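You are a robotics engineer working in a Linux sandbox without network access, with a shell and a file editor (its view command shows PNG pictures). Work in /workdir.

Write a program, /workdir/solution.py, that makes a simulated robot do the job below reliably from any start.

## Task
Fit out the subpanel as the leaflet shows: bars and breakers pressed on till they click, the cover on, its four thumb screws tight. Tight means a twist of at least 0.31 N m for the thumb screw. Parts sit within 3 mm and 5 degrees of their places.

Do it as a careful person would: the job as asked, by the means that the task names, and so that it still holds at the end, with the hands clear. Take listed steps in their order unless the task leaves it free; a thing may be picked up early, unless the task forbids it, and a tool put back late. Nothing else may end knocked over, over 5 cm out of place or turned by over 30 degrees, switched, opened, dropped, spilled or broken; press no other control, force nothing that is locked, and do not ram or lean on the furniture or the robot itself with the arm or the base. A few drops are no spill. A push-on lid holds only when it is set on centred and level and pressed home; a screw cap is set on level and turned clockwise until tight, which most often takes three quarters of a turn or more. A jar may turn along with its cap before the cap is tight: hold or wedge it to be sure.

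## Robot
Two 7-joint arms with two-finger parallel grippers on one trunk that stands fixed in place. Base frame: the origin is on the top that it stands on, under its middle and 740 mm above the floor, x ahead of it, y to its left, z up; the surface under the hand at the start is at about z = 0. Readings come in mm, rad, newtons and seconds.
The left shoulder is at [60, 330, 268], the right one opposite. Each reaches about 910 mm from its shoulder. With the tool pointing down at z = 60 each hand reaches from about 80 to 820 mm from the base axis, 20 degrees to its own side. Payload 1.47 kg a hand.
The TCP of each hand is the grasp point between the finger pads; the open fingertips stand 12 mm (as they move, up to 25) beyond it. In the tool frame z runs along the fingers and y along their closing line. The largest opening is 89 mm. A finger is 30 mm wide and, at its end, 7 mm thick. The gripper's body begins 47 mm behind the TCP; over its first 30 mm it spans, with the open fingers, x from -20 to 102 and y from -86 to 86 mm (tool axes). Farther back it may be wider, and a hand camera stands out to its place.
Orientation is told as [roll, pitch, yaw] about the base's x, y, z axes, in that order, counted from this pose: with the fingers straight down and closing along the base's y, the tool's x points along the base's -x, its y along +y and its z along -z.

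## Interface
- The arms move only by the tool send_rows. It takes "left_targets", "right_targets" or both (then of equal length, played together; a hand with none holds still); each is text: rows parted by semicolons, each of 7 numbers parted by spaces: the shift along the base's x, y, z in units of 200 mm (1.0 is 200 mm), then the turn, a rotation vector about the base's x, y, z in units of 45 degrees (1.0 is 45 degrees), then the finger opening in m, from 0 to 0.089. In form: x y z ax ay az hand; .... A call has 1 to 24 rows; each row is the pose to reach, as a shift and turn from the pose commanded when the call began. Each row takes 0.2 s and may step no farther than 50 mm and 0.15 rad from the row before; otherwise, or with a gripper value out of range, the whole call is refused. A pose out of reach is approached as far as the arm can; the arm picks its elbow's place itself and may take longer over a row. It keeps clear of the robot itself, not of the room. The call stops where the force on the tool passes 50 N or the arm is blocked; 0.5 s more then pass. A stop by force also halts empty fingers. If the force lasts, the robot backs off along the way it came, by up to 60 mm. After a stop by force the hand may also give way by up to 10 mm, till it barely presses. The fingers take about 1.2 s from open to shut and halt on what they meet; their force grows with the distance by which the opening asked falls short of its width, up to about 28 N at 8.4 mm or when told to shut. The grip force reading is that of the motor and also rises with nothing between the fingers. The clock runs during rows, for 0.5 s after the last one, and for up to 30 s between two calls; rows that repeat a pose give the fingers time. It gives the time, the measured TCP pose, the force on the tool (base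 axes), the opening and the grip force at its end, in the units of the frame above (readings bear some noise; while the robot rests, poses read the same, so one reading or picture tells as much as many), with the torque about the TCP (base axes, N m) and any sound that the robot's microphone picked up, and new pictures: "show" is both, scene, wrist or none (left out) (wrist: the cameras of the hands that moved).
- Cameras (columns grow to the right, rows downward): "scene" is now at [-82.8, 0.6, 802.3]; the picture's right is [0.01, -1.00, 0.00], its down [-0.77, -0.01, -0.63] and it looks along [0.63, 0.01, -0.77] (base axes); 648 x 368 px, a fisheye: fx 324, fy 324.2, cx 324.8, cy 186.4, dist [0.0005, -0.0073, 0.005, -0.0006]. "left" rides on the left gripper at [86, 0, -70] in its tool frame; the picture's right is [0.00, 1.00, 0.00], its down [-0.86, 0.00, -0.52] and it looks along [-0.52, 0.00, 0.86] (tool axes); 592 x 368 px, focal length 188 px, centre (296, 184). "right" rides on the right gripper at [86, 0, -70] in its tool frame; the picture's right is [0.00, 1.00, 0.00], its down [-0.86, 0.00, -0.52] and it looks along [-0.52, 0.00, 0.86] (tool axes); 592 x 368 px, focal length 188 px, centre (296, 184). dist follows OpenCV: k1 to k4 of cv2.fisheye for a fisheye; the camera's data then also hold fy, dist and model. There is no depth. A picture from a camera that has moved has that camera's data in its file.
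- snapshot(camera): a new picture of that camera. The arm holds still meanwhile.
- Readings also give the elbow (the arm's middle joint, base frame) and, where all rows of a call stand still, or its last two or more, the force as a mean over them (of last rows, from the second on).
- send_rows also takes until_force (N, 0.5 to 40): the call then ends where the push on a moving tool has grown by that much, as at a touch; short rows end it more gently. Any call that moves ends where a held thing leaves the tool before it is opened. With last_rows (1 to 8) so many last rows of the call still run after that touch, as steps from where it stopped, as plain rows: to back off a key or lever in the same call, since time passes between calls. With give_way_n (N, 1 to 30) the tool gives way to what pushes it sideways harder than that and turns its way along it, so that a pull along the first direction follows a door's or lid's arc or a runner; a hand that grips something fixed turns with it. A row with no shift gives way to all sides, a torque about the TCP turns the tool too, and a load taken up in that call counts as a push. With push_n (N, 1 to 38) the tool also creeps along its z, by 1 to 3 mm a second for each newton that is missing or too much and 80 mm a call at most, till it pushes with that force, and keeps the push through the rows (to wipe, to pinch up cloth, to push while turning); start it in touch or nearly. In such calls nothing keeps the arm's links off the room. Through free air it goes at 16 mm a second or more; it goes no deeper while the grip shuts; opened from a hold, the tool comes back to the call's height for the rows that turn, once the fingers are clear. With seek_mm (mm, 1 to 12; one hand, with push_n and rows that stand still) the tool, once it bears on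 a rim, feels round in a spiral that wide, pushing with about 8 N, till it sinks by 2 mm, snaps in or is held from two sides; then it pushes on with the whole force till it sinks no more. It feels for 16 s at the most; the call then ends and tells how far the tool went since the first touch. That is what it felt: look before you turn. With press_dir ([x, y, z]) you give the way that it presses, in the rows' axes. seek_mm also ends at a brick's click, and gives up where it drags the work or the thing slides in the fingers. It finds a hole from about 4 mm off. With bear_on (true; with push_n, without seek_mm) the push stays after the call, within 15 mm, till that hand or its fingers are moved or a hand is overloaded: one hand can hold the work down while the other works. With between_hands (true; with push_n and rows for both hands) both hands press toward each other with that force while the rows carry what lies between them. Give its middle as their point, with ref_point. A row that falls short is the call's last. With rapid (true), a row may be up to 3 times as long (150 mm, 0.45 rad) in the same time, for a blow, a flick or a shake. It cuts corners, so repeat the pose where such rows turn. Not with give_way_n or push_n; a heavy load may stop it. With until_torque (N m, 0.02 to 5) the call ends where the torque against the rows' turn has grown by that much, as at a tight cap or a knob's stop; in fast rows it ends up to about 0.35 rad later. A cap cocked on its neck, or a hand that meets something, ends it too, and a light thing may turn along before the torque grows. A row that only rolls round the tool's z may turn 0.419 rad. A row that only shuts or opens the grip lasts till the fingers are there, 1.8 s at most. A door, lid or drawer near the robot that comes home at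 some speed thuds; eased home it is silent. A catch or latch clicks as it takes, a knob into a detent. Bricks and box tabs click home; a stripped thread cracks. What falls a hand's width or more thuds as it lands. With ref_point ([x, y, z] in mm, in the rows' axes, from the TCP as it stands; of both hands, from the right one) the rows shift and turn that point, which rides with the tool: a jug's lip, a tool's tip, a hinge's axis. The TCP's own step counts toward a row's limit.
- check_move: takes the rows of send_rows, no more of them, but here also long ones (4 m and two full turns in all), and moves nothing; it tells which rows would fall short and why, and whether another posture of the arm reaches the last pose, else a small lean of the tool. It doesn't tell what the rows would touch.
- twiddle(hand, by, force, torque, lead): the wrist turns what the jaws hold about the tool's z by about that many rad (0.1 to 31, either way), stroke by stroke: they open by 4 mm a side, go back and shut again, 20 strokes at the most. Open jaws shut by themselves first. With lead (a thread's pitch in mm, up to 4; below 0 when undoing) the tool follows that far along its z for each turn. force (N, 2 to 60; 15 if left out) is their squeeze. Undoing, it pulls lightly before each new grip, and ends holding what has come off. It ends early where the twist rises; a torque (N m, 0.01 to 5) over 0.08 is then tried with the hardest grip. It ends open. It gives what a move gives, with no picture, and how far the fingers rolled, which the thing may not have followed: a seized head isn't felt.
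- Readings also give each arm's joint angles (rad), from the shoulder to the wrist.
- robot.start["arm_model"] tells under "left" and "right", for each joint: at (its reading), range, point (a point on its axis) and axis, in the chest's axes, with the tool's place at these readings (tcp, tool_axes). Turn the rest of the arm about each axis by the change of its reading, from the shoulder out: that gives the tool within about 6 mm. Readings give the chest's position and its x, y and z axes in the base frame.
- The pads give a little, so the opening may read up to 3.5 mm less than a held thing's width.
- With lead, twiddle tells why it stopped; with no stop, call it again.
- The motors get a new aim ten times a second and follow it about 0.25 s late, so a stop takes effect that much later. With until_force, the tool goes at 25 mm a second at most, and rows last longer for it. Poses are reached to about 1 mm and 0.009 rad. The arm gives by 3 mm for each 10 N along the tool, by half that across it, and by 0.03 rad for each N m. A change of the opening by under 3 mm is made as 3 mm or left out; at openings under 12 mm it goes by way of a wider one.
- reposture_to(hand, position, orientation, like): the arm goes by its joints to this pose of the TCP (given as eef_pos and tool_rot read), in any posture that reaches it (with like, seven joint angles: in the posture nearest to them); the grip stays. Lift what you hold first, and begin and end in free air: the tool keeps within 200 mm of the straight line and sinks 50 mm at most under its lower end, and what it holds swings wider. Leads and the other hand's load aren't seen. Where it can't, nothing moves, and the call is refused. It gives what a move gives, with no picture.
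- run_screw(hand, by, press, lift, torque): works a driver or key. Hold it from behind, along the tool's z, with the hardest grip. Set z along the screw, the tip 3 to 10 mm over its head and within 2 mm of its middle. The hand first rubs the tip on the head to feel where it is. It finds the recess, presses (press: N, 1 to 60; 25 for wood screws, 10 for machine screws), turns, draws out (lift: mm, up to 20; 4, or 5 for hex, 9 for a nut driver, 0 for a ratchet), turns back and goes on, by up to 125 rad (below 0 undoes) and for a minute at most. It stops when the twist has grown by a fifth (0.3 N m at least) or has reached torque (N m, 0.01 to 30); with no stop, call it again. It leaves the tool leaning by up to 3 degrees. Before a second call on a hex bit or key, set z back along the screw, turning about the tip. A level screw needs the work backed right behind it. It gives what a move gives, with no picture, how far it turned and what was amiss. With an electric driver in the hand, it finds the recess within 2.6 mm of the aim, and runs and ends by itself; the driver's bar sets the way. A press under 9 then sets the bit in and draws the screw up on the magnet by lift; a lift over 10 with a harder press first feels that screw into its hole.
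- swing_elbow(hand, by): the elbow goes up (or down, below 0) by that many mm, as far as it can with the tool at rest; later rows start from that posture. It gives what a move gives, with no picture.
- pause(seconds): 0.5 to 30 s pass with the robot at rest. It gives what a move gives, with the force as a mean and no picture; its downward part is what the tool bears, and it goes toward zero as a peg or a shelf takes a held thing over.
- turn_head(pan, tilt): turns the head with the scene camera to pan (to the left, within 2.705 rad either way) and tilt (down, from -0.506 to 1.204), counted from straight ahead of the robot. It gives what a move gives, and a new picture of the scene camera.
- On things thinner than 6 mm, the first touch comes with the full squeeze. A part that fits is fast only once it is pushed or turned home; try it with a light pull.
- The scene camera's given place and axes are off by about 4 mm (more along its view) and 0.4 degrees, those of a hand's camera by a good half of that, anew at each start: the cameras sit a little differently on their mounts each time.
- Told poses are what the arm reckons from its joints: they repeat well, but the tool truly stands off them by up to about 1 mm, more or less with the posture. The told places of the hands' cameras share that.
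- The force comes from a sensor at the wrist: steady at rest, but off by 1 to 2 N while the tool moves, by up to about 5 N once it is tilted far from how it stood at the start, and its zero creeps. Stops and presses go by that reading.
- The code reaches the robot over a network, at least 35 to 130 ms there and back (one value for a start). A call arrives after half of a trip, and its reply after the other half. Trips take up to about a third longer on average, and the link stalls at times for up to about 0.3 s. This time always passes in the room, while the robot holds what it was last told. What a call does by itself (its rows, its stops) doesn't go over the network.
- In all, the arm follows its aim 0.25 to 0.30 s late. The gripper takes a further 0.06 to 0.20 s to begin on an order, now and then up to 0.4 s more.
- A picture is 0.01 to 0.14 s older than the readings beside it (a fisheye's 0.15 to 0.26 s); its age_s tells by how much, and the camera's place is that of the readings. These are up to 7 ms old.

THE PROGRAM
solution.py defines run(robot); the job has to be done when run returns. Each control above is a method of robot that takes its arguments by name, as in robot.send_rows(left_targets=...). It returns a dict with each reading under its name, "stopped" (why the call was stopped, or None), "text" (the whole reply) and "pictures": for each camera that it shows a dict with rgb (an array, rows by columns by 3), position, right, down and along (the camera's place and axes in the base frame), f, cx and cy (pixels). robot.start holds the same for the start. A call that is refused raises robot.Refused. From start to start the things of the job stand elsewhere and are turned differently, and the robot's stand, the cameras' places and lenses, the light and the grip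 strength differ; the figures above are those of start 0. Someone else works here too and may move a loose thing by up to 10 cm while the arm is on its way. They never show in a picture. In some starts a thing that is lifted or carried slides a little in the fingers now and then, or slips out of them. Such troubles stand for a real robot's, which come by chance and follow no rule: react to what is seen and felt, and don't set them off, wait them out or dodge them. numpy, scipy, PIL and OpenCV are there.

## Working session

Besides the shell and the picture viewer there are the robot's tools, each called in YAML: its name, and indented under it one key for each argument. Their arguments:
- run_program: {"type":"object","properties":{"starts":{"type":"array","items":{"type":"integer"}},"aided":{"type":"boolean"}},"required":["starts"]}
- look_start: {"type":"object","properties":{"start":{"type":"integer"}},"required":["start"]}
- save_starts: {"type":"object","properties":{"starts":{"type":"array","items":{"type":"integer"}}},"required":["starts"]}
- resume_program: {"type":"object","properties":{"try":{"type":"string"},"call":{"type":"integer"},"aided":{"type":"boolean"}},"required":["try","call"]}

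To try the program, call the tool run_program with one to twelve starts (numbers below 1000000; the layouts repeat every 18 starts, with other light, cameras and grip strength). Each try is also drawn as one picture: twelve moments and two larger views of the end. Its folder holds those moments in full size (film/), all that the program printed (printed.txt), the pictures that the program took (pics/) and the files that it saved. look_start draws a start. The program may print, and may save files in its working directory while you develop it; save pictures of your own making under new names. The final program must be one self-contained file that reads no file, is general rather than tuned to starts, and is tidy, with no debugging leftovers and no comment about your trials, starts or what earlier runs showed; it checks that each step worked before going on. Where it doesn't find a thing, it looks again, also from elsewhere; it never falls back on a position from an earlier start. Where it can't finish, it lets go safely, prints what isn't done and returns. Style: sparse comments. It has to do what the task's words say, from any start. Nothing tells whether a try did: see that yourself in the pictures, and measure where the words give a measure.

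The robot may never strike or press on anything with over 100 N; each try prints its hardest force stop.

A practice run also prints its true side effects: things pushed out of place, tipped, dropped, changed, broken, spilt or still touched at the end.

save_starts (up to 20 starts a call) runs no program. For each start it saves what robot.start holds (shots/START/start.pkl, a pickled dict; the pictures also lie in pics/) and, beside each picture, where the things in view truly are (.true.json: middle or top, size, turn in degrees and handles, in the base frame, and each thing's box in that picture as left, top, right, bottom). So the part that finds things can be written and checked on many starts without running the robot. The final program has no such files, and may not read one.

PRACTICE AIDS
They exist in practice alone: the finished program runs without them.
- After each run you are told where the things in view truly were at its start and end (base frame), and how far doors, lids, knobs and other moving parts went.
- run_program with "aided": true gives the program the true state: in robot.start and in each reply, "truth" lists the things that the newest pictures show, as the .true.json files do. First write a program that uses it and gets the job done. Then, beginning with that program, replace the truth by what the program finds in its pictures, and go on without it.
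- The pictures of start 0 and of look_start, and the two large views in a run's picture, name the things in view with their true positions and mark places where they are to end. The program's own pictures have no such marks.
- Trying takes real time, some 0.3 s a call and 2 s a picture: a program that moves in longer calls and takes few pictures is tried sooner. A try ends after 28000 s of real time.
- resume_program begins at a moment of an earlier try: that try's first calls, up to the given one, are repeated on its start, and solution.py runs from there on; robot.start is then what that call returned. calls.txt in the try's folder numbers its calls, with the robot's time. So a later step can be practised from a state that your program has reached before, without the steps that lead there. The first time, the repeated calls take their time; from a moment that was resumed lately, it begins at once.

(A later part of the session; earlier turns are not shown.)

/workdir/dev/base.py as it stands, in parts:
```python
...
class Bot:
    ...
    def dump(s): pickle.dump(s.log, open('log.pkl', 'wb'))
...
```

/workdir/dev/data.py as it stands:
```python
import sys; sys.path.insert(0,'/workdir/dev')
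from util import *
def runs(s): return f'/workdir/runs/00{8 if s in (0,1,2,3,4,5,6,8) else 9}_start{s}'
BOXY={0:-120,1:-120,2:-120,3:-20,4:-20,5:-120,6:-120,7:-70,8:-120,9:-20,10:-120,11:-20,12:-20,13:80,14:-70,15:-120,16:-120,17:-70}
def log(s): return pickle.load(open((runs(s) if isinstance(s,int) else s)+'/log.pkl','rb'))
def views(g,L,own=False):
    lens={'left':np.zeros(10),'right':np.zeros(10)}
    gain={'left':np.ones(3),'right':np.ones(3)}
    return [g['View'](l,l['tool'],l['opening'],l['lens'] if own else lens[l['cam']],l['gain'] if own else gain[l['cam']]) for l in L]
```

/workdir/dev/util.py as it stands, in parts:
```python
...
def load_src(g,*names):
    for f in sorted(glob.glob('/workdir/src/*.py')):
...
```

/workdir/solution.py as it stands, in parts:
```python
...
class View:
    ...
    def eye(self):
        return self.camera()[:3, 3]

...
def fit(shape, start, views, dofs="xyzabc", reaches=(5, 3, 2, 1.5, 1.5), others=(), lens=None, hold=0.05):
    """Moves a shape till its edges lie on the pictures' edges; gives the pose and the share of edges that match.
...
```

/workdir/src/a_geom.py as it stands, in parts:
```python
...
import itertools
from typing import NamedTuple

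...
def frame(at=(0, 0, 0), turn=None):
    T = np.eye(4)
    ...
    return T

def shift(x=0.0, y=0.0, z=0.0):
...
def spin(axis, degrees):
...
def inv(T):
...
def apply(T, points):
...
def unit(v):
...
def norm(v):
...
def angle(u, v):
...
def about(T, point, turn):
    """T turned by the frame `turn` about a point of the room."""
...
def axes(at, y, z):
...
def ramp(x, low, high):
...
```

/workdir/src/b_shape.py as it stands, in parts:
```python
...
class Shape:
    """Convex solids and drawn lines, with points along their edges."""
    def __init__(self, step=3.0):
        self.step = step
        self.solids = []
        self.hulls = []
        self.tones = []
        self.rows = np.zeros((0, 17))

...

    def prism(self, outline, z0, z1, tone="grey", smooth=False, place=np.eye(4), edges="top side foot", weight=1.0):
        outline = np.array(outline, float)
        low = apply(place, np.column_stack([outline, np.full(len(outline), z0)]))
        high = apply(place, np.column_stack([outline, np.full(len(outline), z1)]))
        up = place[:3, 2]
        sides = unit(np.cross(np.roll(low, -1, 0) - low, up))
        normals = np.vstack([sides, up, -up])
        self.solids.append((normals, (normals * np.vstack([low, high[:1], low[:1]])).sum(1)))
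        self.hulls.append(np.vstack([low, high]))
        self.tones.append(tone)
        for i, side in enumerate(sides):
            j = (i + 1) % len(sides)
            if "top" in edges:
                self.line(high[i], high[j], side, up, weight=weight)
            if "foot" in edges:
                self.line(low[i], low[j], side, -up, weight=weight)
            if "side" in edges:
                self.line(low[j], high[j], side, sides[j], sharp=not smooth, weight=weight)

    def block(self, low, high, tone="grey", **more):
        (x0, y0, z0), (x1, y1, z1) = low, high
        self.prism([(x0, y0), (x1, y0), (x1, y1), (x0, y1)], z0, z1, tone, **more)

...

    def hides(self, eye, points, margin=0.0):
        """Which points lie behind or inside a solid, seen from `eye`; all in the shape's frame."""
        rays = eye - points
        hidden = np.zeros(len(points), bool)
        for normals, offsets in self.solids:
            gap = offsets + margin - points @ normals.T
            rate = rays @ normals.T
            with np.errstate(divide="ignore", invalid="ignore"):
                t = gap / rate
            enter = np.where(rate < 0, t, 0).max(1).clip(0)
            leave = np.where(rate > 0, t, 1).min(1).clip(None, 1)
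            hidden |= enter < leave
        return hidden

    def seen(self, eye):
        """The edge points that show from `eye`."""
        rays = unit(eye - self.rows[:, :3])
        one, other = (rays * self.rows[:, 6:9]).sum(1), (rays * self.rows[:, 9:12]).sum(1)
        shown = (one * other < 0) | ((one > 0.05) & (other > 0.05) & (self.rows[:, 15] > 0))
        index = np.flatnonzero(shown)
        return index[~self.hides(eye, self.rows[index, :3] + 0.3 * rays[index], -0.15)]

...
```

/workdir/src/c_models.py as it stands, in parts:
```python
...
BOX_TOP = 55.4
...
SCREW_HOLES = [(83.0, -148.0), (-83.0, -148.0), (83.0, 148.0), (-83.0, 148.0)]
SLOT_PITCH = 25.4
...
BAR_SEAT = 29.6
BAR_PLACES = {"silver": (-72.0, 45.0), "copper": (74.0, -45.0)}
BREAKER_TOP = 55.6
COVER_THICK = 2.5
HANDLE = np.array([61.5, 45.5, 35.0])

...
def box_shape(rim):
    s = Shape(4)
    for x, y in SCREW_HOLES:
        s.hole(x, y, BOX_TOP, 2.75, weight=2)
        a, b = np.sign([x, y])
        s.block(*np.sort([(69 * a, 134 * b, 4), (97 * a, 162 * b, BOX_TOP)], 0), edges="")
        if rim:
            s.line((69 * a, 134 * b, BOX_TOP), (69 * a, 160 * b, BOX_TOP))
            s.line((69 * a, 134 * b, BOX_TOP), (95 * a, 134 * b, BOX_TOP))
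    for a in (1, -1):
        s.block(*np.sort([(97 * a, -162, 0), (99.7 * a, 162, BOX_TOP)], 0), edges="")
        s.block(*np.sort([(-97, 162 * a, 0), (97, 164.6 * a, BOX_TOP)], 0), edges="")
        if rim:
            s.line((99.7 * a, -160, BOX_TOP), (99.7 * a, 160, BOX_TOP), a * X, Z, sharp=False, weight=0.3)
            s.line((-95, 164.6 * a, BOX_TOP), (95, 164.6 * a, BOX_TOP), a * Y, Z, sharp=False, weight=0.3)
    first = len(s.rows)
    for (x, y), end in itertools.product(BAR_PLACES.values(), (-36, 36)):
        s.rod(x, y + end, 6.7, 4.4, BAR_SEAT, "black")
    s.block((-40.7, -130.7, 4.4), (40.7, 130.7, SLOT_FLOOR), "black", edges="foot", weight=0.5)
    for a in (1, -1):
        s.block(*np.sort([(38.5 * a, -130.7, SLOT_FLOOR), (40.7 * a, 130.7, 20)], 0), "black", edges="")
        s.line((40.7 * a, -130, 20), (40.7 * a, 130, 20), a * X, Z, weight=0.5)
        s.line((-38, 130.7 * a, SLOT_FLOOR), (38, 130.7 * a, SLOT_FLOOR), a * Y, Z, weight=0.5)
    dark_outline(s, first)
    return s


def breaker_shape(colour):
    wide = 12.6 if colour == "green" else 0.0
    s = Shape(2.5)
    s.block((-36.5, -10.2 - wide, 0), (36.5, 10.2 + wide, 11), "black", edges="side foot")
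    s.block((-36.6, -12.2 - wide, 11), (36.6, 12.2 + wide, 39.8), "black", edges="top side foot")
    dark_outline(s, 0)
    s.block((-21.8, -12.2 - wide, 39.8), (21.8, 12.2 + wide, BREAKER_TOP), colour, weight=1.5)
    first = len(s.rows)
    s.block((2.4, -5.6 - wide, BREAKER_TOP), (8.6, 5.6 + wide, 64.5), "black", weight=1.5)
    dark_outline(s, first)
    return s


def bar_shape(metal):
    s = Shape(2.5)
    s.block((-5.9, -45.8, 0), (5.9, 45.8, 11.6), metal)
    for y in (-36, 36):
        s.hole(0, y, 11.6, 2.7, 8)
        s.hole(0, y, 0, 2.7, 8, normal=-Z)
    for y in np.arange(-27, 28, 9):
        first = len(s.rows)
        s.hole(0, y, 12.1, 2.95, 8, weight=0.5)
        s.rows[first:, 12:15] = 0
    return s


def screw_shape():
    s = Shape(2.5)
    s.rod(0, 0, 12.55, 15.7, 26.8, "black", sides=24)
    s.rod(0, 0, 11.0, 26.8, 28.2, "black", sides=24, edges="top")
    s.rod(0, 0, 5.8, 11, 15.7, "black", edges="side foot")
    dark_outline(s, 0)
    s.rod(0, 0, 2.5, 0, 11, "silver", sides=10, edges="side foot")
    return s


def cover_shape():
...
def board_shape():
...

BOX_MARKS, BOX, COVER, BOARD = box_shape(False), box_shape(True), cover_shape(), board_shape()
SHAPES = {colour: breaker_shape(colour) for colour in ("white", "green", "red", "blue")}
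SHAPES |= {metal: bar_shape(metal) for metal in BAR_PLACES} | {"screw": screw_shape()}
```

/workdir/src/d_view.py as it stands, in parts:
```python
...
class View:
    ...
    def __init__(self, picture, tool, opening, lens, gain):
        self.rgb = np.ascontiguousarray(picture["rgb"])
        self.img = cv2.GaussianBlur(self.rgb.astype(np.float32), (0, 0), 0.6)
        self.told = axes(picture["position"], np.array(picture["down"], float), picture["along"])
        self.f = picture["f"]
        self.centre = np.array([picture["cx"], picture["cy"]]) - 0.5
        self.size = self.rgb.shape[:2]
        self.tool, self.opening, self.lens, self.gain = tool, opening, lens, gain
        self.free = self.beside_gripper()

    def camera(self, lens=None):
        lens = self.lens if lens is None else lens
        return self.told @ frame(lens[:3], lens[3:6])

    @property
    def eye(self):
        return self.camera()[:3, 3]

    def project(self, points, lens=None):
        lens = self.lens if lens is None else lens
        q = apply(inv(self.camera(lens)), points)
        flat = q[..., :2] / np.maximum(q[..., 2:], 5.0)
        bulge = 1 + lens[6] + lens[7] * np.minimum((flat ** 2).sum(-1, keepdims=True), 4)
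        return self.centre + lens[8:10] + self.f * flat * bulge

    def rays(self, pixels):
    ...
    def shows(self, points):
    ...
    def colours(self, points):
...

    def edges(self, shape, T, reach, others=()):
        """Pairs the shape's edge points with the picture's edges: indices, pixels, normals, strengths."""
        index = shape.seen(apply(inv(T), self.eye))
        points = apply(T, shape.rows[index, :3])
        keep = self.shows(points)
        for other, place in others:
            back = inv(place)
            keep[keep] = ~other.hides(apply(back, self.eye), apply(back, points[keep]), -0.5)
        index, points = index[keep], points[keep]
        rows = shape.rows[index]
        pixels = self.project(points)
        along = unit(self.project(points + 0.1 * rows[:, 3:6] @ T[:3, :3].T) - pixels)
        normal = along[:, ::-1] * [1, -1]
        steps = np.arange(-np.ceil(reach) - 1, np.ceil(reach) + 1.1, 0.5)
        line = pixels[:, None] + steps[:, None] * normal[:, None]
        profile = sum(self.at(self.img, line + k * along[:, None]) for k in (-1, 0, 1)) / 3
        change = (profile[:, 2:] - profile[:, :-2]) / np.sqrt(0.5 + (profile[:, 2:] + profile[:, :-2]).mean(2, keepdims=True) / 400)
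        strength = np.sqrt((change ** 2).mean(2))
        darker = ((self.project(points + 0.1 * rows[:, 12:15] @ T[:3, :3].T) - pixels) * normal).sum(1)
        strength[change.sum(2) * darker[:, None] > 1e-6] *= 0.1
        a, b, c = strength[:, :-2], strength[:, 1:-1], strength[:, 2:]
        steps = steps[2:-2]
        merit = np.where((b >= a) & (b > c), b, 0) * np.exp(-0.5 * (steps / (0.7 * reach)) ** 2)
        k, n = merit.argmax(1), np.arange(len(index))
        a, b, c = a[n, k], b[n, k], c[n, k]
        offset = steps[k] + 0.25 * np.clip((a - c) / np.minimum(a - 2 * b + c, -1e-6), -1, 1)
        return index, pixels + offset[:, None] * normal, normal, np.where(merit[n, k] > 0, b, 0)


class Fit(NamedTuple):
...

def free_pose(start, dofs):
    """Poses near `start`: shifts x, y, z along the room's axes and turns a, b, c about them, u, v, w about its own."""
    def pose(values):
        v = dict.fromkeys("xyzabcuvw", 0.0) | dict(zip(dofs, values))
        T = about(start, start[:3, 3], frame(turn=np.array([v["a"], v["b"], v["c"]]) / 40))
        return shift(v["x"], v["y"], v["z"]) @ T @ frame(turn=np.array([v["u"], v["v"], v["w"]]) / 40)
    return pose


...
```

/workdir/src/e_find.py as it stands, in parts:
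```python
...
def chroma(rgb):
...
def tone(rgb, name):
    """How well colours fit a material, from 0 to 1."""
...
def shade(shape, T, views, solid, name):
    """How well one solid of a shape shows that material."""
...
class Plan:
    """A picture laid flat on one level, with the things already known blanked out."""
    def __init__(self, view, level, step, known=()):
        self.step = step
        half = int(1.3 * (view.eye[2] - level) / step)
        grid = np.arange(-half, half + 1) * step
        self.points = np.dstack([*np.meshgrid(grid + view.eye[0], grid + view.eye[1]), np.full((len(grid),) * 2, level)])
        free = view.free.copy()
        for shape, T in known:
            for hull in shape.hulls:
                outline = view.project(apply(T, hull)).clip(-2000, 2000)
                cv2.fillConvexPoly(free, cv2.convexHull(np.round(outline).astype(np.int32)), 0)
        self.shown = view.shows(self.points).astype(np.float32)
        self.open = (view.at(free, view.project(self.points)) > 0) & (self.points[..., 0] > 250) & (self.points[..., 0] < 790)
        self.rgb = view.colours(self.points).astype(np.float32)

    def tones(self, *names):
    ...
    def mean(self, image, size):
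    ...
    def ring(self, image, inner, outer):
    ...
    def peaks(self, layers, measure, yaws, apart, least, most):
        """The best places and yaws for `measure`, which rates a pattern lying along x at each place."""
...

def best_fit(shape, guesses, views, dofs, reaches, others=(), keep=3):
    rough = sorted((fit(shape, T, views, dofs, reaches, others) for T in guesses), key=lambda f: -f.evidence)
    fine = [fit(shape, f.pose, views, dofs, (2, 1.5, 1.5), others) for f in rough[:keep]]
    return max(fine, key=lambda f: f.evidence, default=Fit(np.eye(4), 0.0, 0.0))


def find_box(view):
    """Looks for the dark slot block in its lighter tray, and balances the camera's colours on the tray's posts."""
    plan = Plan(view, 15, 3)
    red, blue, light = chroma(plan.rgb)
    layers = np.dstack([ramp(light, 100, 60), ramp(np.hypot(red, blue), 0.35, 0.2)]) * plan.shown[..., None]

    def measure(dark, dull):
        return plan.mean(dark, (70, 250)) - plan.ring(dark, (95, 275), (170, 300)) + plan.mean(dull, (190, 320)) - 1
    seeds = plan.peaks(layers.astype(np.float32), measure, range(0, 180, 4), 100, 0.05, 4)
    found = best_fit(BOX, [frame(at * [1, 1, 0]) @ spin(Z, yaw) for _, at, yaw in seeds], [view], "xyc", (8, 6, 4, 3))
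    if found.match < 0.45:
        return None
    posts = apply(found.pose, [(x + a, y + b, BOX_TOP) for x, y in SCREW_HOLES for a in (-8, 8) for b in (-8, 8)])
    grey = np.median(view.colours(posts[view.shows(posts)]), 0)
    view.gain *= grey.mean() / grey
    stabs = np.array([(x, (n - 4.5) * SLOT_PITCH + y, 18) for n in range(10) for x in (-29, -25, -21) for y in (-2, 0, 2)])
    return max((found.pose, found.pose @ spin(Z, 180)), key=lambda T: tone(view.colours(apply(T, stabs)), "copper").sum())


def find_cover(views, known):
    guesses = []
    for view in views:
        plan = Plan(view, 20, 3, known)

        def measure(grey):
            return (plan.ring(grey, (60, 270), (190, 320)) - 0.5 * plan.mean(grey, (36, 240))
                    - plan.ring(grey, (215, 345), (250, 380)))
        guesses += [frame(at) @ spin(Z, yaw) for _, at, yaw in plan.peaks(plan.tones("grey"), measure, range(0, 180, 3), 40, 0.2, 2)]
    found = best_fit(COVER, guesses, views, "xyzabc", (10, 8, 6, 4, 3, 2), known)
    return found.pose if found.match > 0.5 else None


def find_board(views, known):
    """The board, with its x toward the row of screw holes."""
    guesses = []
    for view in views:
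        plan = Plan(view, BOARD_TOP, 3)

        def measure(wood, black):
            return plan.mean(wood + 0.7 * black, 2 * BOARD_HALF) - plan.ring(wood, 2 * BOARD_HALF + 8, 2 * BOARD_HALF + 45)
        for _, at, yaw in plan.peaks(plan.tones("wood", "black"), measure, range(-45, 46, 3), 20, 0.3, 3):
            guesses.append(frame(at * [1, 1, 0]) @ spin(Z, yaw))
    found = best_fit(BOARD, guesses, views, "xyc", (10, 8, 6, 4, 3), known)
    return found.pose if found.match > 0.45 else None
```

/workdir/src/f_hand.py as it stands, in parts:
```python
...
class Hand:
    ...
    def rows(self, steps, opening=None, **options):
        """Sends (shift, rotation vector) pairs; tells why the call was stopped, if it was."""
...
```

```bash
cd /workdir; python3 - <<'E'
s=open('src/e_find.py').read()
a=s.index("def find_box"); b=s.index("def find_cover")
s=s[:a]+'''def balance(view, box):
    """Sets a camera's colour gains so that the box's posts come out grey."""
    posts = apply(box, [(x + a, y + b, BOX_TOP) for x, y in SCREW_HOLES for a in (-8, 8) for b in (-8, 8)])
    grey = np.median(view.colours(posts[view.shows(posts)]), 0)
    view.gain *= grey.mean() / grey


def find_box(view):
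    """Looks for the dark slot block in its grey tray; the box's x points away from the copper stabs."""
    plan = Plan(view, 15, 3)
    red, blue, light = chroma(plan.rgb)
    layers = np.dstack([ramp(light, 100, 60), ramp(np.hypot(red, blue), 0.35, 0.2)]) * plan.shown[..., None]

    def measure(dark, dull):
        return plan.mean(dark, (70, 250)) - plan.ring(dark, (95, 275), (170, 300)) + plan.mean(dull, (190, 320)) - 1
    guesses = [frame(at * [1, 1, 0]) @ spin(Z, yaw) @ shift(x, y)
               for _, at, yaw in plan.peaks(layers.astype(np.float32), measure, range(0, 180, 4), 100, 0.05, 3)
               for x in (-10, 0, 10) for y in (-30, -15, 0, 15, 30)]
    found = best_fit(BOX, guesses, [view], "xyc", (6, 4, 3))
    if found.match < 0.5:
        return None
    stabs = np.array([(x, (n - 4.5) * SLOT_PITCH + y, 18) for n in range(10) for x in (-29, -25, -21) for y in (-2, 0, 2)])
    return max((found.pose, found.pose @ spin(Z, 180)), key=lambda T: tone(view.colours(apply(T, stabs)), "copper").sum())


'''+s[b:]
s+='''

def seeds(kind, view, known):
    """Places in a picture where a part of this kind may be: (score, point on the line of sight, yaw)."""
    if kind == "screw":
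        plan = Plan(view, 22, 2, known)

        def measure(black):
            return plan.mean(black, (16, 16)) - 0.8 * plan.ring(black, (36, 36), (50, 50))
        return plan.peaks(plan.tones("black"), measure, [0], 22, 0.25, 8)
    if kind in BAR_PLACES:
        plan = Plan(view, 22, 2, known)
        red, blue, light = chroma(plan.rgb)

        def measure(*layers):
            image = cv2.blur(np.dstack(layers[:3]), (3, 3))
            flanks = [np.linalg.norm(image - np.roll(image, rows, 0), axis=2) for rows in (-6, 6)]
            ridge = np.minimum(*flanks)
            ridge = ridge / (ridge + 0.15) * layers[3] * np.roll(layers[3], 6, 0) * np.roll(layers[3], -6, 0)
            return plan.mean(ridge, (84, 2)) - 0.6 * plan.ring(ridge, (104, 2), (144, 2))
        layers = np.dstack([2 * red, 2 * blue, 0.6 * np.log(light), plan.open]).astype(np.float32)
        return plan.peaks(layers, measure, range(0, 180, 5), 20, 0.2, 5)
    plan = Plan(view, 68, 2, known)
    wide = 2 * SHAPES[kind].hulls[2][:, 1].max()

    def measure(colour, black):
        return (plan.mean(colour, (44, wide)) - plan.ring(colour, (56, wide + 12), (76, wide + 32))
                + 0.3 * plan.ring(black, (46, wide), (72, wide)) * (plan.mean(colour, (44, wide)) > 0.2))
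    return plan.peaks(plan.tones(kind, "black"), measure, range(0, 180, 15), 30, 0.25, 5)


def guesses(kind, view, point, yaw, levels):
    """The resting poses of a part that would show at this point of a picture, in batches, the likeliest first."""
    shape, ray = SHAPES[kind], point - view.eye
    middle = shape.hulls[2 if kind in COLOURS else 0].mean(0)

    def placed(rests, yaws):
        poses = [shift(z=level) @ spin(Z, a) @ resting(shape, rest) for rest in rests for a in yaws for level in levels]
        return [frame(view.eye + ray * (apply(T, middle)[2] - view.eye[2]) / ray[2] - apply(T, middle)) @ T for T in poses]
    level, around = np.eye(4), range(0, 360, 30)
    if kind == "screw":
        yield placed([level, spin(Y, 180)], [0]) + placed([spin(Y, 90), spin(Y, 56)], range(0, 360, 45))
    elif kind in BAR_PLACES:
        rolls = [spin(Y, a) for a in (0, 90, 180, 270)]
        yield placed([spin(X, a) @ roll for a in (0, -22, 22) for roll in rolls], [yaw + 90])
    else:
        yield placed([level], [yaw, yaw + 180])
        yield placed([level, spin(X, 90), spin(X, -90), spin(Y, 90), spin(Y, -90)], around)


def settle(kind, poses, views, others, reaches=(5, 3, 2)):
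    """The best of these poses after fitting; the part is taken to tilt otherwise only where the pictures insist."""
    shape = SHAPES[kind]
    found = best_fit(shape, poses, views, "xyzc", reaches, others)
    if found.match < 0.25:
        return found
    tilted = fit(shape, found.pose, views, "xyzabc", (3, 2, 1.5, 1.5), others)
    return tilted if tilted.match > found.match + (0.06 if kind == "screw" else 0.02) else found


def plausible(kind, found, views):
    shape = SHAPES[kind]
    if found.match < 0.5 or not -5 < apply(found.pose, shape.points)[:, 2].min() < 90:
        return False
    if kind in BAR_PLACES:
        return (shade(shape, found.pose, views, 0, "copper") > 0.5) == (kind == "copper")
    if kind == "screw":
        return shade(shape, found.pose, views, 0, "black") > 0.5
    return shade(shape, found.pose, views, 2, kind) > 0.25 and shade(shape, found.pose, views, 1, "black") > 0.25


def find_parts(kind, count, views, known, levels_at):
    """Up to `count` poses of loose parts of this kind."""
    shape, found = SHAPES[kind], []
    marks = sorted(((*seed, view) for view in views for seed in seeds(kind, view, known)), key=lambda seed: -seed[0])
    for _, point, yaw, view in marks:
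        if any(shape.hides(apply(inv(f.pose), view.eye), apply(inv(f.pose), [2 * point - view.eye]), 4)[0] for f in found):
            continue
        near = sorted((v for v in views if v.shows(point)), key=lambda v: norm(v.eye - point))[:3]
        others = [(other, T) for other, T in known if norm((T[:3, 3] - point)[:2]) < 260]
        for poses in guesses(kind, view, point, yaw, levels_at(point)):
            best = settle(kind, poses, near, others)
            if plausible(kind, best, near):
                found.append(best)
                break
    poses = []
    for f in sorted(found, key=lambda f: -f.match):
        if all(norm(apply(f.pose, shape.points).mean(0) - apply(T, shape.points).mean(0)) > 20 for T in poses):
            poses.append(f.pose)
    return poses[:count]
'''
open('src/e_find.py','w').write(s)
s=open('src/b_shape.py').read()
s+='''

def resting(shape, turn):
    """The shape turned that way and standing on z = 0."""
    return shift(z=-apply(turn, shape.points)[:, 2].min()) @ turn
'''
open('src/b_shape.py','w').write(s)
s=open('src/c_models.py').read()
s=s.replace('SHAPES = {colour: breaker_shape(colour) for colour in ("white", "green", "red", "blue")}','COLOURS = ("green", "red", "blue", "white")\nSHAPES = {colour: breaker_shape(colour) for colour in COLOURS}')
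open('src/c_models.py','w').write(s)
E
cat > dev/c5.py <<'E'
import sys,time; sys.path.insert(0,'/workdir/dev')
from data import *
load_src(globals())
cal=pickle.load(open('v/cal.pkl','rb'))
_pl=plausible; M={}
def plausible(k,f,v):
    r=_pl(k,f,v); M[id(f.pose)]=(f.match,f.pose); 
    if VERB: print('   ',k,f.pose[:3,3].round(),'tilt %.0f'%angle(f.pose[:3,2],Z),'%.2f %.0f'%(f.match,f.evidence),r,'%.2f'%shade(SHAPES[k],f.pose,v,0,'black' if k=='screw' else 'copper'))
    return r
def mid(k,T): p=SHAPES[k].points; return apply(T,(p.min(0)+p.max(0))/2)
VERB=len(sys.argv)>2
OUT={}
for s in eval(sys.argv[1]):
    L=log(s); V=views(globals(),L); t=time.time(); V[1].lens[:],box=cal[s]; balance(V[2],box)
    vs=V[7:11]; known=[(BOX,box)]; tr={}
    for l in L:
        for x in l['truth']: tr[tuple(x['centre'])]=x
    o=[]; parts=[]
    for k,n in (('green',1),('red',3),('blue',3),('white',2),('screw',4),('copper',1),('silver',1)):
        P=find_parts(k,n,vs,known,lambda p:[0,18]); known=known+[(SHAPES[k],T) for T in P]; parts+=[(k,T) for T in P]
        if len(P)<n: o.append(f'MISS {k} {n-len(P)}')
        ms=[]
        for T in P:
            c=mid(k,T); x=min(tr.values(),key=lambda x:norm(x['centre']-c)); e=norm(x['centre']-c); ti=angle(T[:3,2],Z)
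            if e>3 or abs(ti-x['tilt'])>4 or (k in COLOURS and T[0,0]<0): o.append(f"{k}{c.round()} e{e:.0f} tilt{ti:.0f}/{x['tilt']} {M[id(T)][0]:.2f}")
            ms.append(M[id(T)][0])
        if ms: o.append('%s%.2f'%(k[:2],min(ms)))
    OUT[s]=(box,find_board(vs,known),parts)
    print(s,*o,'%.0fs'%(time.time()-t))
if len(OUT)>10: pickle.dump(OUT,open('v/parts.pkl','wb'))
E
python3 dev/c5.py "[s for s in range(18) if s!=16]"
```

```text
Still running in the background as job /tmp/bash_jobs.1000/b21e60a082b2 (pid 2157).
```

```bash
sleep 60; cat /tmp/bash_jobs.1000/b21e60a082b2/stdout /tmp/bash_jobs.1000/b21e60a082b2/stderr; top -bn1 | head -12
```

```text
top - 21:59:42 up 53 min,  0 users,  load average: 1.05, 0.94, 0.60
Tasks: 82 total, 2 running, 80 sleep, 0 d-sleep, 0 stopped, 0 zombie
%Cpu(s): 50.0 us,  0.0 sy,  0.0 ni, 47.5 id,  0.0 wa,  0.0 hi,  0.0 si,  2.5 st 
MiB Mem :   3984.7 total,   3481.1 free,    461.7 used,    262.9 buff/cache     
MiB Swap:      0.0 total,      0.0 free,      0.0 used.   3523.0 avail Mem 

  PID USER      PR  NI    VIRT    RES    SHR S  %CPU  %MEM     TIME+ COMMAND
 2161 agent     20   0  632668 173392  47448 R  98.8   4.2  11:01.61 python3.13
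    1 root      10 -10   64888  13092  10132 S   0.0   0.3   0:14.64 process_a+
    2 root      20   0       0      0      0 S   0.0   0.0   0:00.00 kthreadd
    3 root      20   0       0      0      0 S   0.0   0.0   0:00.00 pool_work+
    4 root       0 -20       0      0      0 I   0.0   0.0   0:00.00 kworker/R+
```

```bash
kill -- -$(cat /tmp/bash_jobs.1000/b21e60a082b2/pid); cd /workdir; timeout 300 python3 -u -m cProfile -s tottime dev/c5.py "[0]" v 2>&1 | cut -c1-130 | head -90
```

```text
    green [378. 314.  -4.] tilt 2 0.29 -8 False 0.32
    green [401. 292.  17.] tilt 0 0.43 143 False 0.37
    green [401. 297.  17.] tilt 0 0.76 469 True 0.31
    red [528. 213.  19.] tilt 0 0.21 -56 False 0.79
    red [530. 209.  18.] tilt 0 0.38 55 False 0.66
    red [514. 198.  -2.] tilt 0 0.19 -85 False 0.51
    red [527. 209.  18.] tilt 0 0.44 91 False 0.61
    red [530. 209.  24.] tilt 0 0.21 -66 False 0.72
    red [530. 209.  18.] tilt 0 0.38 51 False 0.66
    red [516. 101.  18.] tilt 0 0.81 373 True 0.79
    red [516. 209.  17.] tilt 0 0.73 281 True 0.68
    red [417. 101.  18.] tilt 0 0.51 160 True 0.76
    red [289. 121.  -1.] tilt 0 0.28 -17 False 0.18
    red [307. 120.  23.] tilt 90 0.39 39 False 0.09
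    blue [526. 282.   3.] tilt 0 0.26 -32 False 0.48
    blue [532. 263.  18.] tilt 0 0.43 100 False 0.49
    blue [396. 240.   0.] tilt 0 0.20 -52 False 0.70
    blue [415. 228.  18.] tilt 2 0.46 83 False 0.69
    blue [520. 157.  20.] tilt 0 0.24 -41 False 0.44
    blue [516. 155.  18.] tilt 0 0.81 417 True 0.35
    blue [526. 264.  18.] tilt 0 0.27 -21 False 0.48
    blue [527. 263.  18.] tilt 0 0.47 127 False 0.49
    blue [516. 263.  18.] tilt 0 0.74 364 True 0.27
    blue [401. 227.  17.] tilt 0 0.74 317 True 0.61
    blue [287. 124.  -1.] tilt 0 0.24 -43 False 0.20
    blue [307. 121.  24.] tilt 90 0.40 43 False 0.09
    white [516. 317.  18.] tilt 0 0.76 344 True 0.24
    white [401. 164.  18.] tilt 0 0.79 409 True 0.55
    white [268. 171.  -1.] tilt 0 0.24 -42 False 0.02
    white [275. 121.  53.] tilt 90 0.32 12 False 0.12
    white [559.  36.  21.] tilt 0 0.22 -57 False 0.00
    white [567. -55.   9.] tilt 90 0.23 -23 False 0.00
    white [300. -85.  -7.] tilt 0 0.20 -53 False 0.00
    white [261. -60.  27.] tilt 90 0.33 11 False 0.09
    white [561.  31.   1.] tilt 0 0.24 -31 False 0.00
    white [510.  31.  33.] tilt 90 0.35 17 False 0.00
    white [404.  44.  -6.] tilt 0 0.18 -63 False 0.07
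    white [420.  86.  37.] tilt 90 0.32 8 False 0.61
    white [674. 299.  -0.] tilt 0 0.21 -73 False 0.35
    white [726. 313.  12.] tilt 90 0.23 -40 False 0.44
    white [670. 299.  -0.] tilt 0 0.17 -97 False 0.45
    white [711. 332.  33.] tilt 90 0.25 -37 False 0.21
    screw [601. 239.   7.] tilt 0 0.87 78 True 0.99
    screw [583. 119.  16.] tilt 56 0.76 71 True 0.99
    screw [668.  63.  -1.] tilt 0 0.48 27 False 0.91
    screw [668.  63.  -1.] tilt 0 0.48 27 False 0.91
    screw [675. 238.   1.] tilt 56 0.63 54 True 1.00
    screw [668.  46.   9.] tilt 54 0.45 22 False 0.91
    screw [512. 150.  13.] tilt 90 0.12 -6 False 0.65
    screw [672. 331.   9.] tilt 90 0.33 5 False 0.74
    screw [278. 144.  24.] tilt 90 0.44 21 False 0.99
    screw [268.  82.  20.] tilt 90 0.33 4 False 0.92
    screw [299. -16.  21.] tilt 90 0.42 21 False 0.94
    screw [668. 315.  30.] tilt 90 0.32 4 False 0.57
    screw [501. 228.  17.] tilt 56 0.31 0 False 0.58
    screw [499. 121.  -0.] tilt 56 0.31 1 False 0.64
    screw [507.  91.  10.] tilt 90 0.32 1 False 0.61
    screw [512.  18.   2.] tilt 56 0.35 5 False 0.95
    screw [378.  91.  14.] tilt 90 0.44 8 False 0.79
    screw [587.  69.   1.] tilt 0 0.18 -14 False 0.56
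    screw [253. -76.  19.] tilt 56 0.58 25 True 0.99
    screw [ 581. -211.   27.] tilt 90 0.30 0 False 1.00
    screw [465.  17.  23.] tilt 180 0.32 2 False 0.97
    screw [506. 297.   6.] tilt 90 0.27 -2 False 0.47
    screw [483.  17.  13.] tilt 90 0.33 3 False 0.97
    screw [586.  52.  27.] tilt 90 0.21 -15 False 0.59
    screw [423.  98.  32.] tilt 90 0.35 5 False 0.66
    screw [511. 201.  13.] tilt 90 0.44 8 False 0.64
    copper [528. 622.   4.] tilt 97 0.43 21 False 1.00
    copper [395. 349.  -0.] tilt 90 0.43 25 False 0.30
    copper [679. 330.  27.] tilt 90 0.38 35 False 0.25
    copper [320.  77.  14.] tilt 22 0.38 34 False 0.29
    copper [653. 145.  18.] tilt 0 0.76 248 True 0.91
    copper [316. 184.  41.] tilt 96 0.48 57 False 0.01
    copper [504.  73.  22.] tilt 90 0.18 -45 False 0.22
    copper [492.  33.  -4.] tilt 101 0.63 98 False 0.17
    copper [325. 100.  33.] tilt 180 0.43 52 False 0.24
    copper [526.  73.  21.] tilt 90 0.21 -31 False 0.20
    copper [499. 556.  -1.] tilt 180 0.35 23 False 0.36
    copper [368. 338.  -1.] tilt 90 0.51 25 False 0.13
    copper [680. 320.  25.] tilt 159 0.58 120 False 0.09
    copper [685. 291.  21.] tilt 96 0.37 31 False 0.11
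    copper [306. 121.   4.] tilt 14 0.46 79 False 0.24
    copper [694. 308.  19.] tilt 90 0.34 22 False 0.26
    copper [498. 523.  45.] tilt 158 0.14 -58 False 0.66
    copper [432. 554.  -0.] tilt 180 0.28 -7 False 0.26
    copper [346.  93.  40.] tilt 90 0.33 15 False 0.27
    copper [467.  69.  20.] tilt 90 0.43 43 False 0.23
    silver [528. 622.   4.] tilt 97 0.43 21 False 1.00
    silver [395. 349.  -0.] tilt 90 0.43 25 False 0.30
```

```bash
cd /workdir; python3 - <<'E'
s=open('src/b_shape.py').read()
a=s.index("    def hides("); b=s.index("    def seen(")
s=s[:a]+'''    def hides(self, eye, points, margin=0.0):
        """Which points lie behind or inside a solid, seen from `eye`; all in the shape's frame."""
        hidden = np.zeros(len(points), bool)
        far = np.linalg.norm(eye - points, axis=1)
        rays = (eye - points) / far[:, None]
        to_eye = eye - self.balls[:, :3]
        passing = (to_eye ** 2).sum(1) - (rays @ to_eye.T) ** 2 < (self.balls[:, 3] + margin) ** 2
        for k in np.flatnonzero(passing.any(0)):
            (normals, offsets), some = self.solids[k], passing[:, k]
            rate = rays[some] @ normals.T
            t = (offsets + margin - points[some] @ normals.T) / np.where(rate == 0, 1e-12, rate)
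            hidden[some] |= np.where(rate < 0, t, 0).max(1).clip(0) < np.minimum(np.where(rate >= 0, t, 1e9).min(1), far[some])
        return hidden

'''+s[b:]
s=s.replace("        self.tones = []\n","        self.balls = np.zeros((0, 4))\n")
s=s.replace("        self.tones.append(tone)\n","        middle = self.hulls[-1].mean(0)\n        self.balls = np.vstack([self.balls, [*middle, np.linalg.norm(self.hulls[-1] - middle, axis=1).max()]])\n")
s=s.replace(' tone="grey",','').replace("z1, tone, ","z1, ")
open('src/b_shape.py','w').write(s)
s=open('src/c_models.py').read()
for t in ('"black"','"silver"','"wood"','colour','metal'):
    s=s.replace('), %s)\n'%t,'))\n').replace('), %s, '%t,'), ')
s=s.replace(', "black")',')').replace(', "black", ',', ').replace(', "silver", ',', ')
s=s.replace('def breaker_shape(colour):\n    wide = 12.6 if colour == "green" else 0.0\n','def breaker_shape(wide):\n').replace('breaker_shape(colour)','breaker_shape(12.6 if colour == "green" else 0.0)').replace('bar_shape(metal)','bar_shape()')
open('src/c_models.py','w').write(s)

s=open('src/d_view.py').read()
a=s.index("    def edges("); b=s.index("        steps = np.arange(-np.ceil")
s=s[:a]+'''    def outline(self, shape, T, others):
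        """The shape's edge points that show here: indices, pixels, directions, normals and the darker side."""
        index = shape.seen(apply(inv(T), self.eye))
        points = apply(T, shape.rows[index, :3])
        keep = self.shows(points)
        for other, place in others:
            back = inv(place)
            keep[keep] = ~other.hides(apply(back, self.eye), apply(back, points[keep]), -0.5)
        index, points = index[keep], points[keep]
        pixels, ahead, dark = self.project(points + 0.1 * np.array([0 * points, shape.rows[index, 3:6], shape.rows[index, 12:15]]) @ T[:3, :3].T)
        along = unit(ahead - pixels)
        normal = along[:, ::-1] * [1, -1]
        return index, pixels, along, normal, ((dark - pixels) * normal).sum(1)

    @cached_property
    def bank(self):
        """Edge strength by direction: sixteen ways toward the darker side, then the same for either side."""
        root = 40 * np.sqrt(self.img + 200)
        gx, gy = (cv2.Sobel(root, cv2.CV_32F, *order, scale=1 / 8) for order in ((1, 0), (0, 1)))
        xx, xy, yy, sx, sy = (a.mean(2) for a in (gx * gx, gx * gy, gy * gy, gx, gy))
        either, falling = [], []
        for a in np.arange(8) * np.pi / 8:
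            c, s = np.float32([np.cos(a), np.sin(a)])
            power = (c * c * xx + 2 * c * s * xy + s * s * yy).clip(0)
            strength = ramp(np.sqrt(power), 2, 12) * (power / (xx + yy + 0.01)) ** 2
            either.append(strength - 0.7 * cv2.blur(strength, (9, 9)))
            falling.append(c * sx + s * sy < 0)
        signed = [np.where(down == way, e, np.minimum(e, 0)) for way in (True, False) for e, down in zip(either, falling)]
        return (np.array(signed + either + either) * 127).astype(np.int8)

    def edges(self, shape, T, reach, others=()):
        """Pairs the shape's edge points with the picture's edges: indices, pixels, normals, strengths."""
        index, pixels, along, normal, darker = self.outline(shape, T, others)
'''+s[b:]
s=s.replace("        darker = ((self.project(points + 0.1 * rows[:, 12:15] @ T[:3, :3].T) - pixels) * normal).sum(1)\n","")
s=s.replace('''def free_pose(''','''def align(shape, T, views, span, others=()):
    """Slides a shape over a level grid, `span` mm each way, to where most of its edges find an edge."""
    grid = np.arange(-span, span + 0.1, max(1.5, span / 10))
    slides = np.array(list(itertools.product(grid, grid)))
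    total, count = np.zeros(len(slides)), 1e-6
    for view in views:
        index, pixels, _, normal, darker = view.outline(shape, T, others)
        way = normal * np.where(darker < 0, -1, 1)[:, None]
        layer = np.round(np.arctan2(way[:, 1], way[:, 0]) * 8 / np.pi).astype(int) % 16 + 16 * (abs(darker) < 1e-6)
        points = apply(T, shape.rows[index, :3])
        moved = pixels + np.tensordot(slides, view.project(points + np.eye(2, 3)[:, None]) - pixels, 1)
        u, v = ((moved[..., k] + 0.5).astype(int).clip(0, view.size[1 - k] - 1) for k in (0, 1))
        total += view.bank[layer, v, u] @ shape.rows[index, 16] / 127
        count += shape.rows[index, 16].sum()
    return Fit(shift(*slides[total.argmax()]) @ T, total.max() / count, total.max() - 0.15 * count)


def free_pose(''')
open('src/d_view.py','w').write(s)
s=open('src/a_geom.py').read()
s=s.replace("from typing","from functools import cached_property\nfrom typing")
open('src/a_geom.py','w').write(s)

s=open('src/e_find.py').read()
s=s.replace("(self.points[..., 0] > 250) & (self.points[..., 0] < 790)","(self.points[..., 0] > 320) & (self.points[..., 0] < 790)")
a=s.index("def best_fit("); b=s.index("def balance")
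s=s[:a]+'''def best_fit(shape, guesses, views, span, dofs, reaches=(4, 3, 2, 1.5, 1.5), others=(), keep=3):
    rough = sorted((align(shape, T, views, span, others) for T in guesses), key=lambda f: -f.evidence)
    fine = [fit(shape, f.pose, views, dofs, reaches, others) for f in rough[:keep]]
    return max(fine, key=lambda f: f.evidence, default=Fit(np.eye(4), 0.0, 0.0))


'''+s[b:]
s=s.replace('''    guesses = [frame(at * [1, 1, 0]) @ spin(Z, yaw) @ shift(x, y)
               for _, at, yaw in plan.peaks(layers.astype(np.float32), measure, range(0, 180, 4), 100, 0.05, 3)
               for x in (-10, 0, 10) for y in (-30, -15, 0, 15, 30)]
    found = best_fit(BOX, guesses, [view], "xyc", (6, 4, 3))''','''    marks = plan.peaks(layers.astype(np.float32), measure, range(0, 180, 4), 100, 0.05, 3)
    guesses = [frame(at * [1, 1, 0]) @ spin(Z, yaw + more) for _, at, yaw in marks for more in range(-8, 9, 2)]
    found = best_fit(BOX, guesses, [view], 36, "xyc")''')
s=s.replace('guesses, views, "xyzabc", (10, 8, 6, 4, 3, 2), known)','guesses, views, 15, "xyzabc", (10, 8, 6, 4, 3, 2, 1.5), known)')
s=s.replace('guesses, views, "xyc", (10, 8, 6, 4, 3), known)','guesses, views, 20, "xyc", (8, 6, 4, 3, 2, 1.5), known)')
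a=s.index("def guesses("); b=s.index("def plausible")
s=s[:a]+'''def rests_at(kind, view, point, yaw, levels, usual):
    """Resting poses of a part that would show at this point of a picture: the usual ones, or all of them."""
    shape, ray, level = SHAPES[kind], point - view.eye, np.eye(4)
    middle = shape.hulls[2 if kind in COLOURS else 0].mean(0)
    around = [spin(Z, a) for a in range(0, 360, 20)]
    if kind == "screw":
        turns = [level, spin(Y, 180)] + [a @ spin(Y, tilt) for a in around[::2] for tilt in (56, 90)]
    elif kind in BAR_PLACES:
        turns = [spin(Z, yaw + 90) @ spin(X, lean) @ spin(Y, roll) for lean in (0, -20, 20, -30, 30) for roll in (0, 90, 180, 270)]
    elif usual:
        turns = [spin(Z, yaw + a + b) for a in (0, 180) for b in (-12, 0, 12)]
    else:
        turns = [a @ rest for a in around for rest in (level, spin(X, 90), spin(X, -90), spin(Y, 90), spin(Y, -90))]
    poses = [shift(z=z) @ resting(shape, turn) for turn in turns for z in levels if z == levels[0] or abs(turn[2, 1]) < 0.1 or kind not in BAR_PLACES]
    poses += [shift(z=z - SHANK) for z in levels if kind == "screw" and z > 0]
    return [frame(view.eye + ray * (apply(T, middle)[2] - view.eye[2]) / ray[2] - apply(T, middle)) @ T for T in poses]


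def settle(kind, poses, views, span, others):
    """The best of these poses after fitting; the part is taken to tilt otherwise only where the pictures insist."""
    shape = SHAPES[kind]
    found = best_fit(shape, poses, views, span, "xyzc", others=others, keep=4)
    if found.match < 0.3:
        return found
    tilted = fit(shape, found.pose, views, "xyzabc", (3, 2, 1.5, 1.5), others)
    return tilted if tilted.match > found.match + (0.06 if kind == "screw" else 0.02) else found


'''+s[b:]
a=s.index("def find_parts(")
s=s[:a]+'''def find_parts(kind, count, views, known, levels_at):
    """Up to `count` poses of loose parts of this kind."""
    shape, found = SHAPES[kind], []
    marks = sorted(((*seed, view) for view in views for seed in seeds(kind, view, known)), key=lambda seed: -seed[0])
    for usual, (_, point, yaw, view) in itertools.product((True, False)[:1 + (kind in COLOURS)], marks[:6 + 4 * count]):
        sure = [f.pose for f in found if f.match > 0.62]
        if len(sure) >= count:
            break
        if any(shape.hides(apply(inv(T), view.eye), apply(inv(T), [2 * point - view.eye]), 4)[0] for T in sure):
            continue
        near = sorted((v for v in views if v.shows(point)), key=lambda v: norm(v.eye - point))[:3]
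        others = [(other, T) for other, T in known if norm((T[:3, 3] - point)[:2]) < 100 + abs(other.points).max()]
        best = settle(kind, rests_at(kind, view, point, yaw, levels_at(point), usual), near, 9 if kind == "screw" else 16, others)
        if plausible(kind, best, near):
            rivals = [f for f in found if norm(shape.middle(f.pose) - shape.middle(best.pose)) < 22]
            if all(f.match < best.match for f in rivals):
                found = [f for f in found if all(f is not rival for rival in rivals)] + [best]
    return [f.pose for f in sorted(found, key=lambda f: -f.match)[:count]]
'''
s=s.replace("2, kind) > 0.25","2, kind) > 0.12")
open('src/e_find.py','w').write(s)
s=open('src/b_shape.py').read()
s=s.replace('''    @property
    def points(self):
        return np.vstack(self.hulls)
''','''    @cached_property
    def points(self):
        return np.vstack(self.hulls)

    def middle(self, T):
        return apply(T, (self.points.min(0) + self.points.max(0)) / 2)
''')
open('src/b_shape.py','w').write(s)
s=open('src/c_models.py').read()
s=s.replace("COVER_THICK = 2.5\n","SHANK = 11.0\nCOVER_THICK = 2.5\n")
open('src/c_models.py','w').write(s)
E
timeout 300 python3 -u -m cProfile -s tottime dev/c5.py "[0]" v 2>&1 | cut -c1-130 | head -50
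```

```text
    green [398. 294.  17.] tilt 0 0.33 34 False 0.35
    green [401. 297.  17.] tilt 0 0.76 469 True 0.31
    red [523. 216.  18.] tilt 3 0.34 29 False 0.72
    red [526. 218.  18.] tilt 0 0.30 -2 False 0.64
    red [526. 218.  18.] tilt 0 0.30 -1 False 0.65
    red [516. 101.  18.] tilt 0 0.81 373 True 0.79
    red [516. 209.  17.] tilt 0 0.73 283 True 0.68
    red [401. 101.  18.] tilt 0 0.77 359 True 0.77
    blue [526. 292.  -3.] tilt 0 0.29 -6 False 0.48
    blue [390. 253.  -3.] tilt 0 0.38 37 False 0.52
    blue [518. 163.  17.] tilt 0 0.25 -34 False 0.37
    blue [526. 293.  -3.] tilt 0 0.31 5 False 0.46
    blue [516. 155.  18.] tilt 0 0.81 417 True 0.35
    blue [516. 263.  18.] tilt 0 0.74 365 True 0.27
    blue [401. 227.  17.] tilt 0 0.74 318 True 0.61
    white [516. 317.  18.] tilt 0 0.76 345 True 0.24
    white [401. 164.  18.] tilt 0 0.79 409 True 0.55
    screw [601. 239.   7.] tilt 0 0.87 78 True 0.99
    screw [601. 119.   6.] tilt 0 0.81 72 True 1.00
    screw [668.  63.  -1.] tilt 0 0.48 26 False 0.91
    screw [668.  63.  -1.] tilt 0 0.48 27 False 0.91
    screw [675. 239.   1.] tilt 56 0.63 54 True 0.99
    screw [668.  63.  -1.] tilt 0 0.48 26 False 0.91
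    screw [518. 157.  17.] tilt 56 0.23 -4 False 0.68
    screw [696. 323.   3.] tilt 56 0.32 3 False 0.53
    screw [696. 323.   4.] tilt 56 0.32 3 False 0.52
    screw [505. 229.  -0.] tilt 56 0.33 2 False 0.81
    screw [509. 108.   4.] tilt 56 0.31 1 False 0.79
    screw [491.  91.  11.] tilt 90 0.31 1 False 0.49
    screw [512.  18.   2.] tilt 56 0.35 5 False 0.94
    screw [386. 120.  -1.] tilt 0 0.38 7 False 0.74
    screw [588.  69.   1.] tilt 0 0.17 -15 False 0.54
    screw [ 439. -127.   12.] tilt 90 0.34 6 False 0.99
    copper [529. 627.   4.] tilt 98 0.44 22 False 1.00
    copper [414. 338.  11.] tilt 90 0.48 32 False 0.52
    copper [686. 329.  23.] tilt 90 0.38 36 False 0.21
    copper [653. 145.  18.] tilt 0 0.76 251 True 0.91
    silver [529. 627.   4.] tilt 98 0.44 22 False 1.00
    silver [414. 338.  11.] tilt 90 0.48 32 False 0.52
    silver [686. 329.  23.] tilt 90 0.38 36 False 0.21
    silver [506.  34.   6.] tilt 96 0.52 78 True 0.07
    silver [477.  90.  22.] tilt 90 0.28 -4 False 0.80
    silver [499. 558.   9.] tilt 168 0.38 36 False 0.77
    silver [521.  90.  21.] tilt 90 0.28 -3 False 0.79
    silver [387. 332.  28.] tilt 31 0.52 38 True 0.26
    silver [674. 323.  24.] tilt 86 0.61 145 True 0.06
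    silver [686. 279.  23.] tilt 90 0.45 56 False 0.11
0 gr0.76 re0.73 bl0.74 wh0.76 MISS screw 1 sc0.63 co0.76 silver[678. 318.  25.] e2 tilt86/27 0.61 si0.61 15s
         5020562 function calls (5005735 primitive calls) in 15.865 seconds
```

```bash
cd /workdir; python3 - <<'E'
s=open('src/e_find.py').read()
a=s.index("def rests_at("); b=s.index("def plausible")
s=s[:a]+'''def rests_at(kind, view, point, yaw, levels, usual):
    """Resting poses of a part that would show at this point of a picture: the usual ones, or all of them."""
    shape, ray, level = SHAPES[kind], point - view.eye, np.eye(4)
    around = [spin(Z, yaw + a) for a in range(0, 360, 15)]
    if kind in BAR_PLACES:
        along = spin(Z, yaw)[:3, 0]
        poses = [shift(z=z) @ axes((0, 0, 0), along, Z) for z in levels]
        for rise in (-0.6, -0.4, -0.2, 0.2, 0.4, 0.6):
            y = unit(along + rise * ray / ray[2])
            poses.append(resting(shape, axes((0, 0, 0), y, Z - y * y[2])))
    elif kind == "screw":
        turns = [level, spin(Y, 180)] + [a @ spin(Y, tilt) for a in around[::3] for tilt in (56, 90)]
        poses = [shift(z=z) @ resting(shape, turn) for turn in turns for z in levels]
        poses += [shift(z=z - SHANK) for z in levels if z > SHANK]
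    else:
        rests = [level] if usual else [spin(X, 90), spin(X, -90), spin(Y, 90), spin(Y, -90)]
        poses = [shift(z=z) @ resting(shape, a @ rest) for a in around for rest in rests for z in levels]
    middle = shape.hulls[2 if kind in COLOURS else 0].mean(0)
    return [frame(view.eye + ray * (apply(T, middle)[2] - view.eye[2]) / ray[2] - apply(T, middle)) @ T for T in poses]


def settle(kind, poses, views, span, others):
    """The best of these poses after fitting; the part is taken to tilt otherwise only where the pictures insist."""
    shape = SHAPES[kind]
    if kind in BAR_PLACES:
        found = best_fit(BARE_BAR, poses, views, span, "xyzcu", others=others, keep=4)
        middle = shape.middle(np.eye(4))
        rolls = [found.pose @ about(np.eye(4), middle, spin(Y, roll)) for roll in (0, 90, 180, 270)]
        found = max((fit(shape, T, views, "xyzabc", (2, 2, 1.5, 1.5), others) for T in rolls), key=lambda f: f.evidence)
        return found
    found = best_fit(shape, poses, views, span, "xyzc", others=others, keep=4)
    if found.match < 0.3:
        return found
    tilted = fit(shape, found.pose, views, "xyzabc", (3, 2, 1.5, 1.5), others)
    return tilted if tilted.match > found.match + (0.06 if kind == "screw" else 0.02) else found


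'''+s[b:]
s=s.replace("if found.match < 0.5 or not -5","if found.match < (0.45 if kind == \"screw\" else 0.55) or not -5")
open('src/e_find.py','w').write(s)
s=open('src/c_models.py').read()
s=s.replace('''def bar_shape():
    s = Shape(2.5)
    s.block((-5.9, -45.8, 0), (5.9, 45.8, 11.6))
''','''def bar_shape(holes=True):
    s = Shape(2.5)
    s.block((-5.9, -45.8, 0), (5.9, 45.8, 11.6))
    if not holes:
        return s
''').replace("BOX_MARKS, BOX, COVER, BOARD = box_shape(False), box_shape(True), cover_shape(), board_shape()","BOX_MARKS, BOX, COVER, BOARD, BARE_BAR = box_shape(False), box_shape(True), cover_shape(), board_shape(), bar_shape(False)")
open('src/c_models.py','w').write(s)
s=open('src/d_view.py').read()
s=s.replace("        self.told =","        self.vivid = (2 * self.img - self.img.mean(2, keepdims=True))\n        self.told =")
s=s.replace("np.sqrt(self.img + 200)","np.sqrt(self.vivid.clip(-100) + 200)").replace("self.at(self.img, line","self.at(self.vivid, line")
open('src/d_view.py','w').write(s)
E
timeout 500 python3 -u dev/c5.py "[s for s in range(18) if s!=16]" 2>&1 | cut -c1-250
```

```text
0 gr0.77 re0.74 bl0.77 wh0.76 sc0.50 co0.80 silver[680. 320.  19.] e5 tilt21/27 0.55 si0.55 15s
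1 gr0.71 re0.71 bl0.72 wh0.74 sc0.75 MISS copper 1 si0.81 12s
2 gr0.65 re0.63 bl0.66 wh0.68 screw[601. 313.  24.] e7 tilt56/0 0.71 sc0.46 copper[695.  90.  19.] e1 tilt27/32 0.68 co0.68 silver[700. 361.   6.] e0 tilt94/90 0.70 si0.70 13s
3 gr0.73 re0.69 bl0.74 wh0.77 sc0.74 co0.89 si0.86 10s
4 gr0.75 re0.74 bl0.77 wh0.80 sc0.52 co0.84 si0.91 15s
5 gr0.79 re0.78 bl0.80 wh0.80 screw[469.  -3.  14.] e117 tilt86/0 0.61 sc0.61 co0.85 si0.86 14s
6 gr0.67 re0.65 bl0.64 wh0.64 screw[591. 145.  24.] e7 tilt56/0 0.75 sc0.75 co0.82 si0.82 10s
7 gr0.73 re0.72 bl0.70 wh0.70 screw[692. 114.  17.] e6 tilt56/0 0.61 sc0.61 co0.75 si0.72 12s
8 gr0.67 re0.70 bl0.71 wh0.72 sc0.78 co0.81 silver[427. 324.  12.] e68 tilt90/0 0.68 si0.68 11s
9 gr0.75 re0.70 bl0.64 wh0.66 screw[605. 398.  21.] e3 tilt0/0 0.72 sc0.59 co0.77 si0.69 13s
10 gr0.60 re0.61 bl0.63 wh0.60 screw[602. 301.  23.] e6 tilt56/0 0.66 screw[468.  -4.  13.] e119 tilt90/0 0.57 sc0.57 co0.77 si0.77 72s
11 gr0.70 re0.67 bl0.75 wh0.73 MISS screw 1 sc0.55 co0.82 si0.78 14s
12 gr0.65 re0.64 bl0.70 wh0.68 sc0.66 MISS copper 1 si0.78 13s
13 gr0.73 re0.70 bl0.75 wh0.74 sc0.78 co0.87 si0.90 13s
14 gr0.56 re0.58 bl0.60 white[401. 209.  49.] e3 tilt2/0 0.63 wh0.63 screw[597. 229.  23.] e7 tilt56/0 0.68 sc0.59 copper[443. 131.  10.] e59 tilt93/0 0.62 co0.62 silver[708. 374.  10.] e4 tilt85/90 0.75 si0.75 49s
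15 gr0.68 re0.71 bl0.73 wh0.76 sc0.65 co0.88 si0.64 9s
17 gr0.65 re0.61 bl0.64 wh0.68 sc0.66 co0.71 MISS silver 1 21s
```

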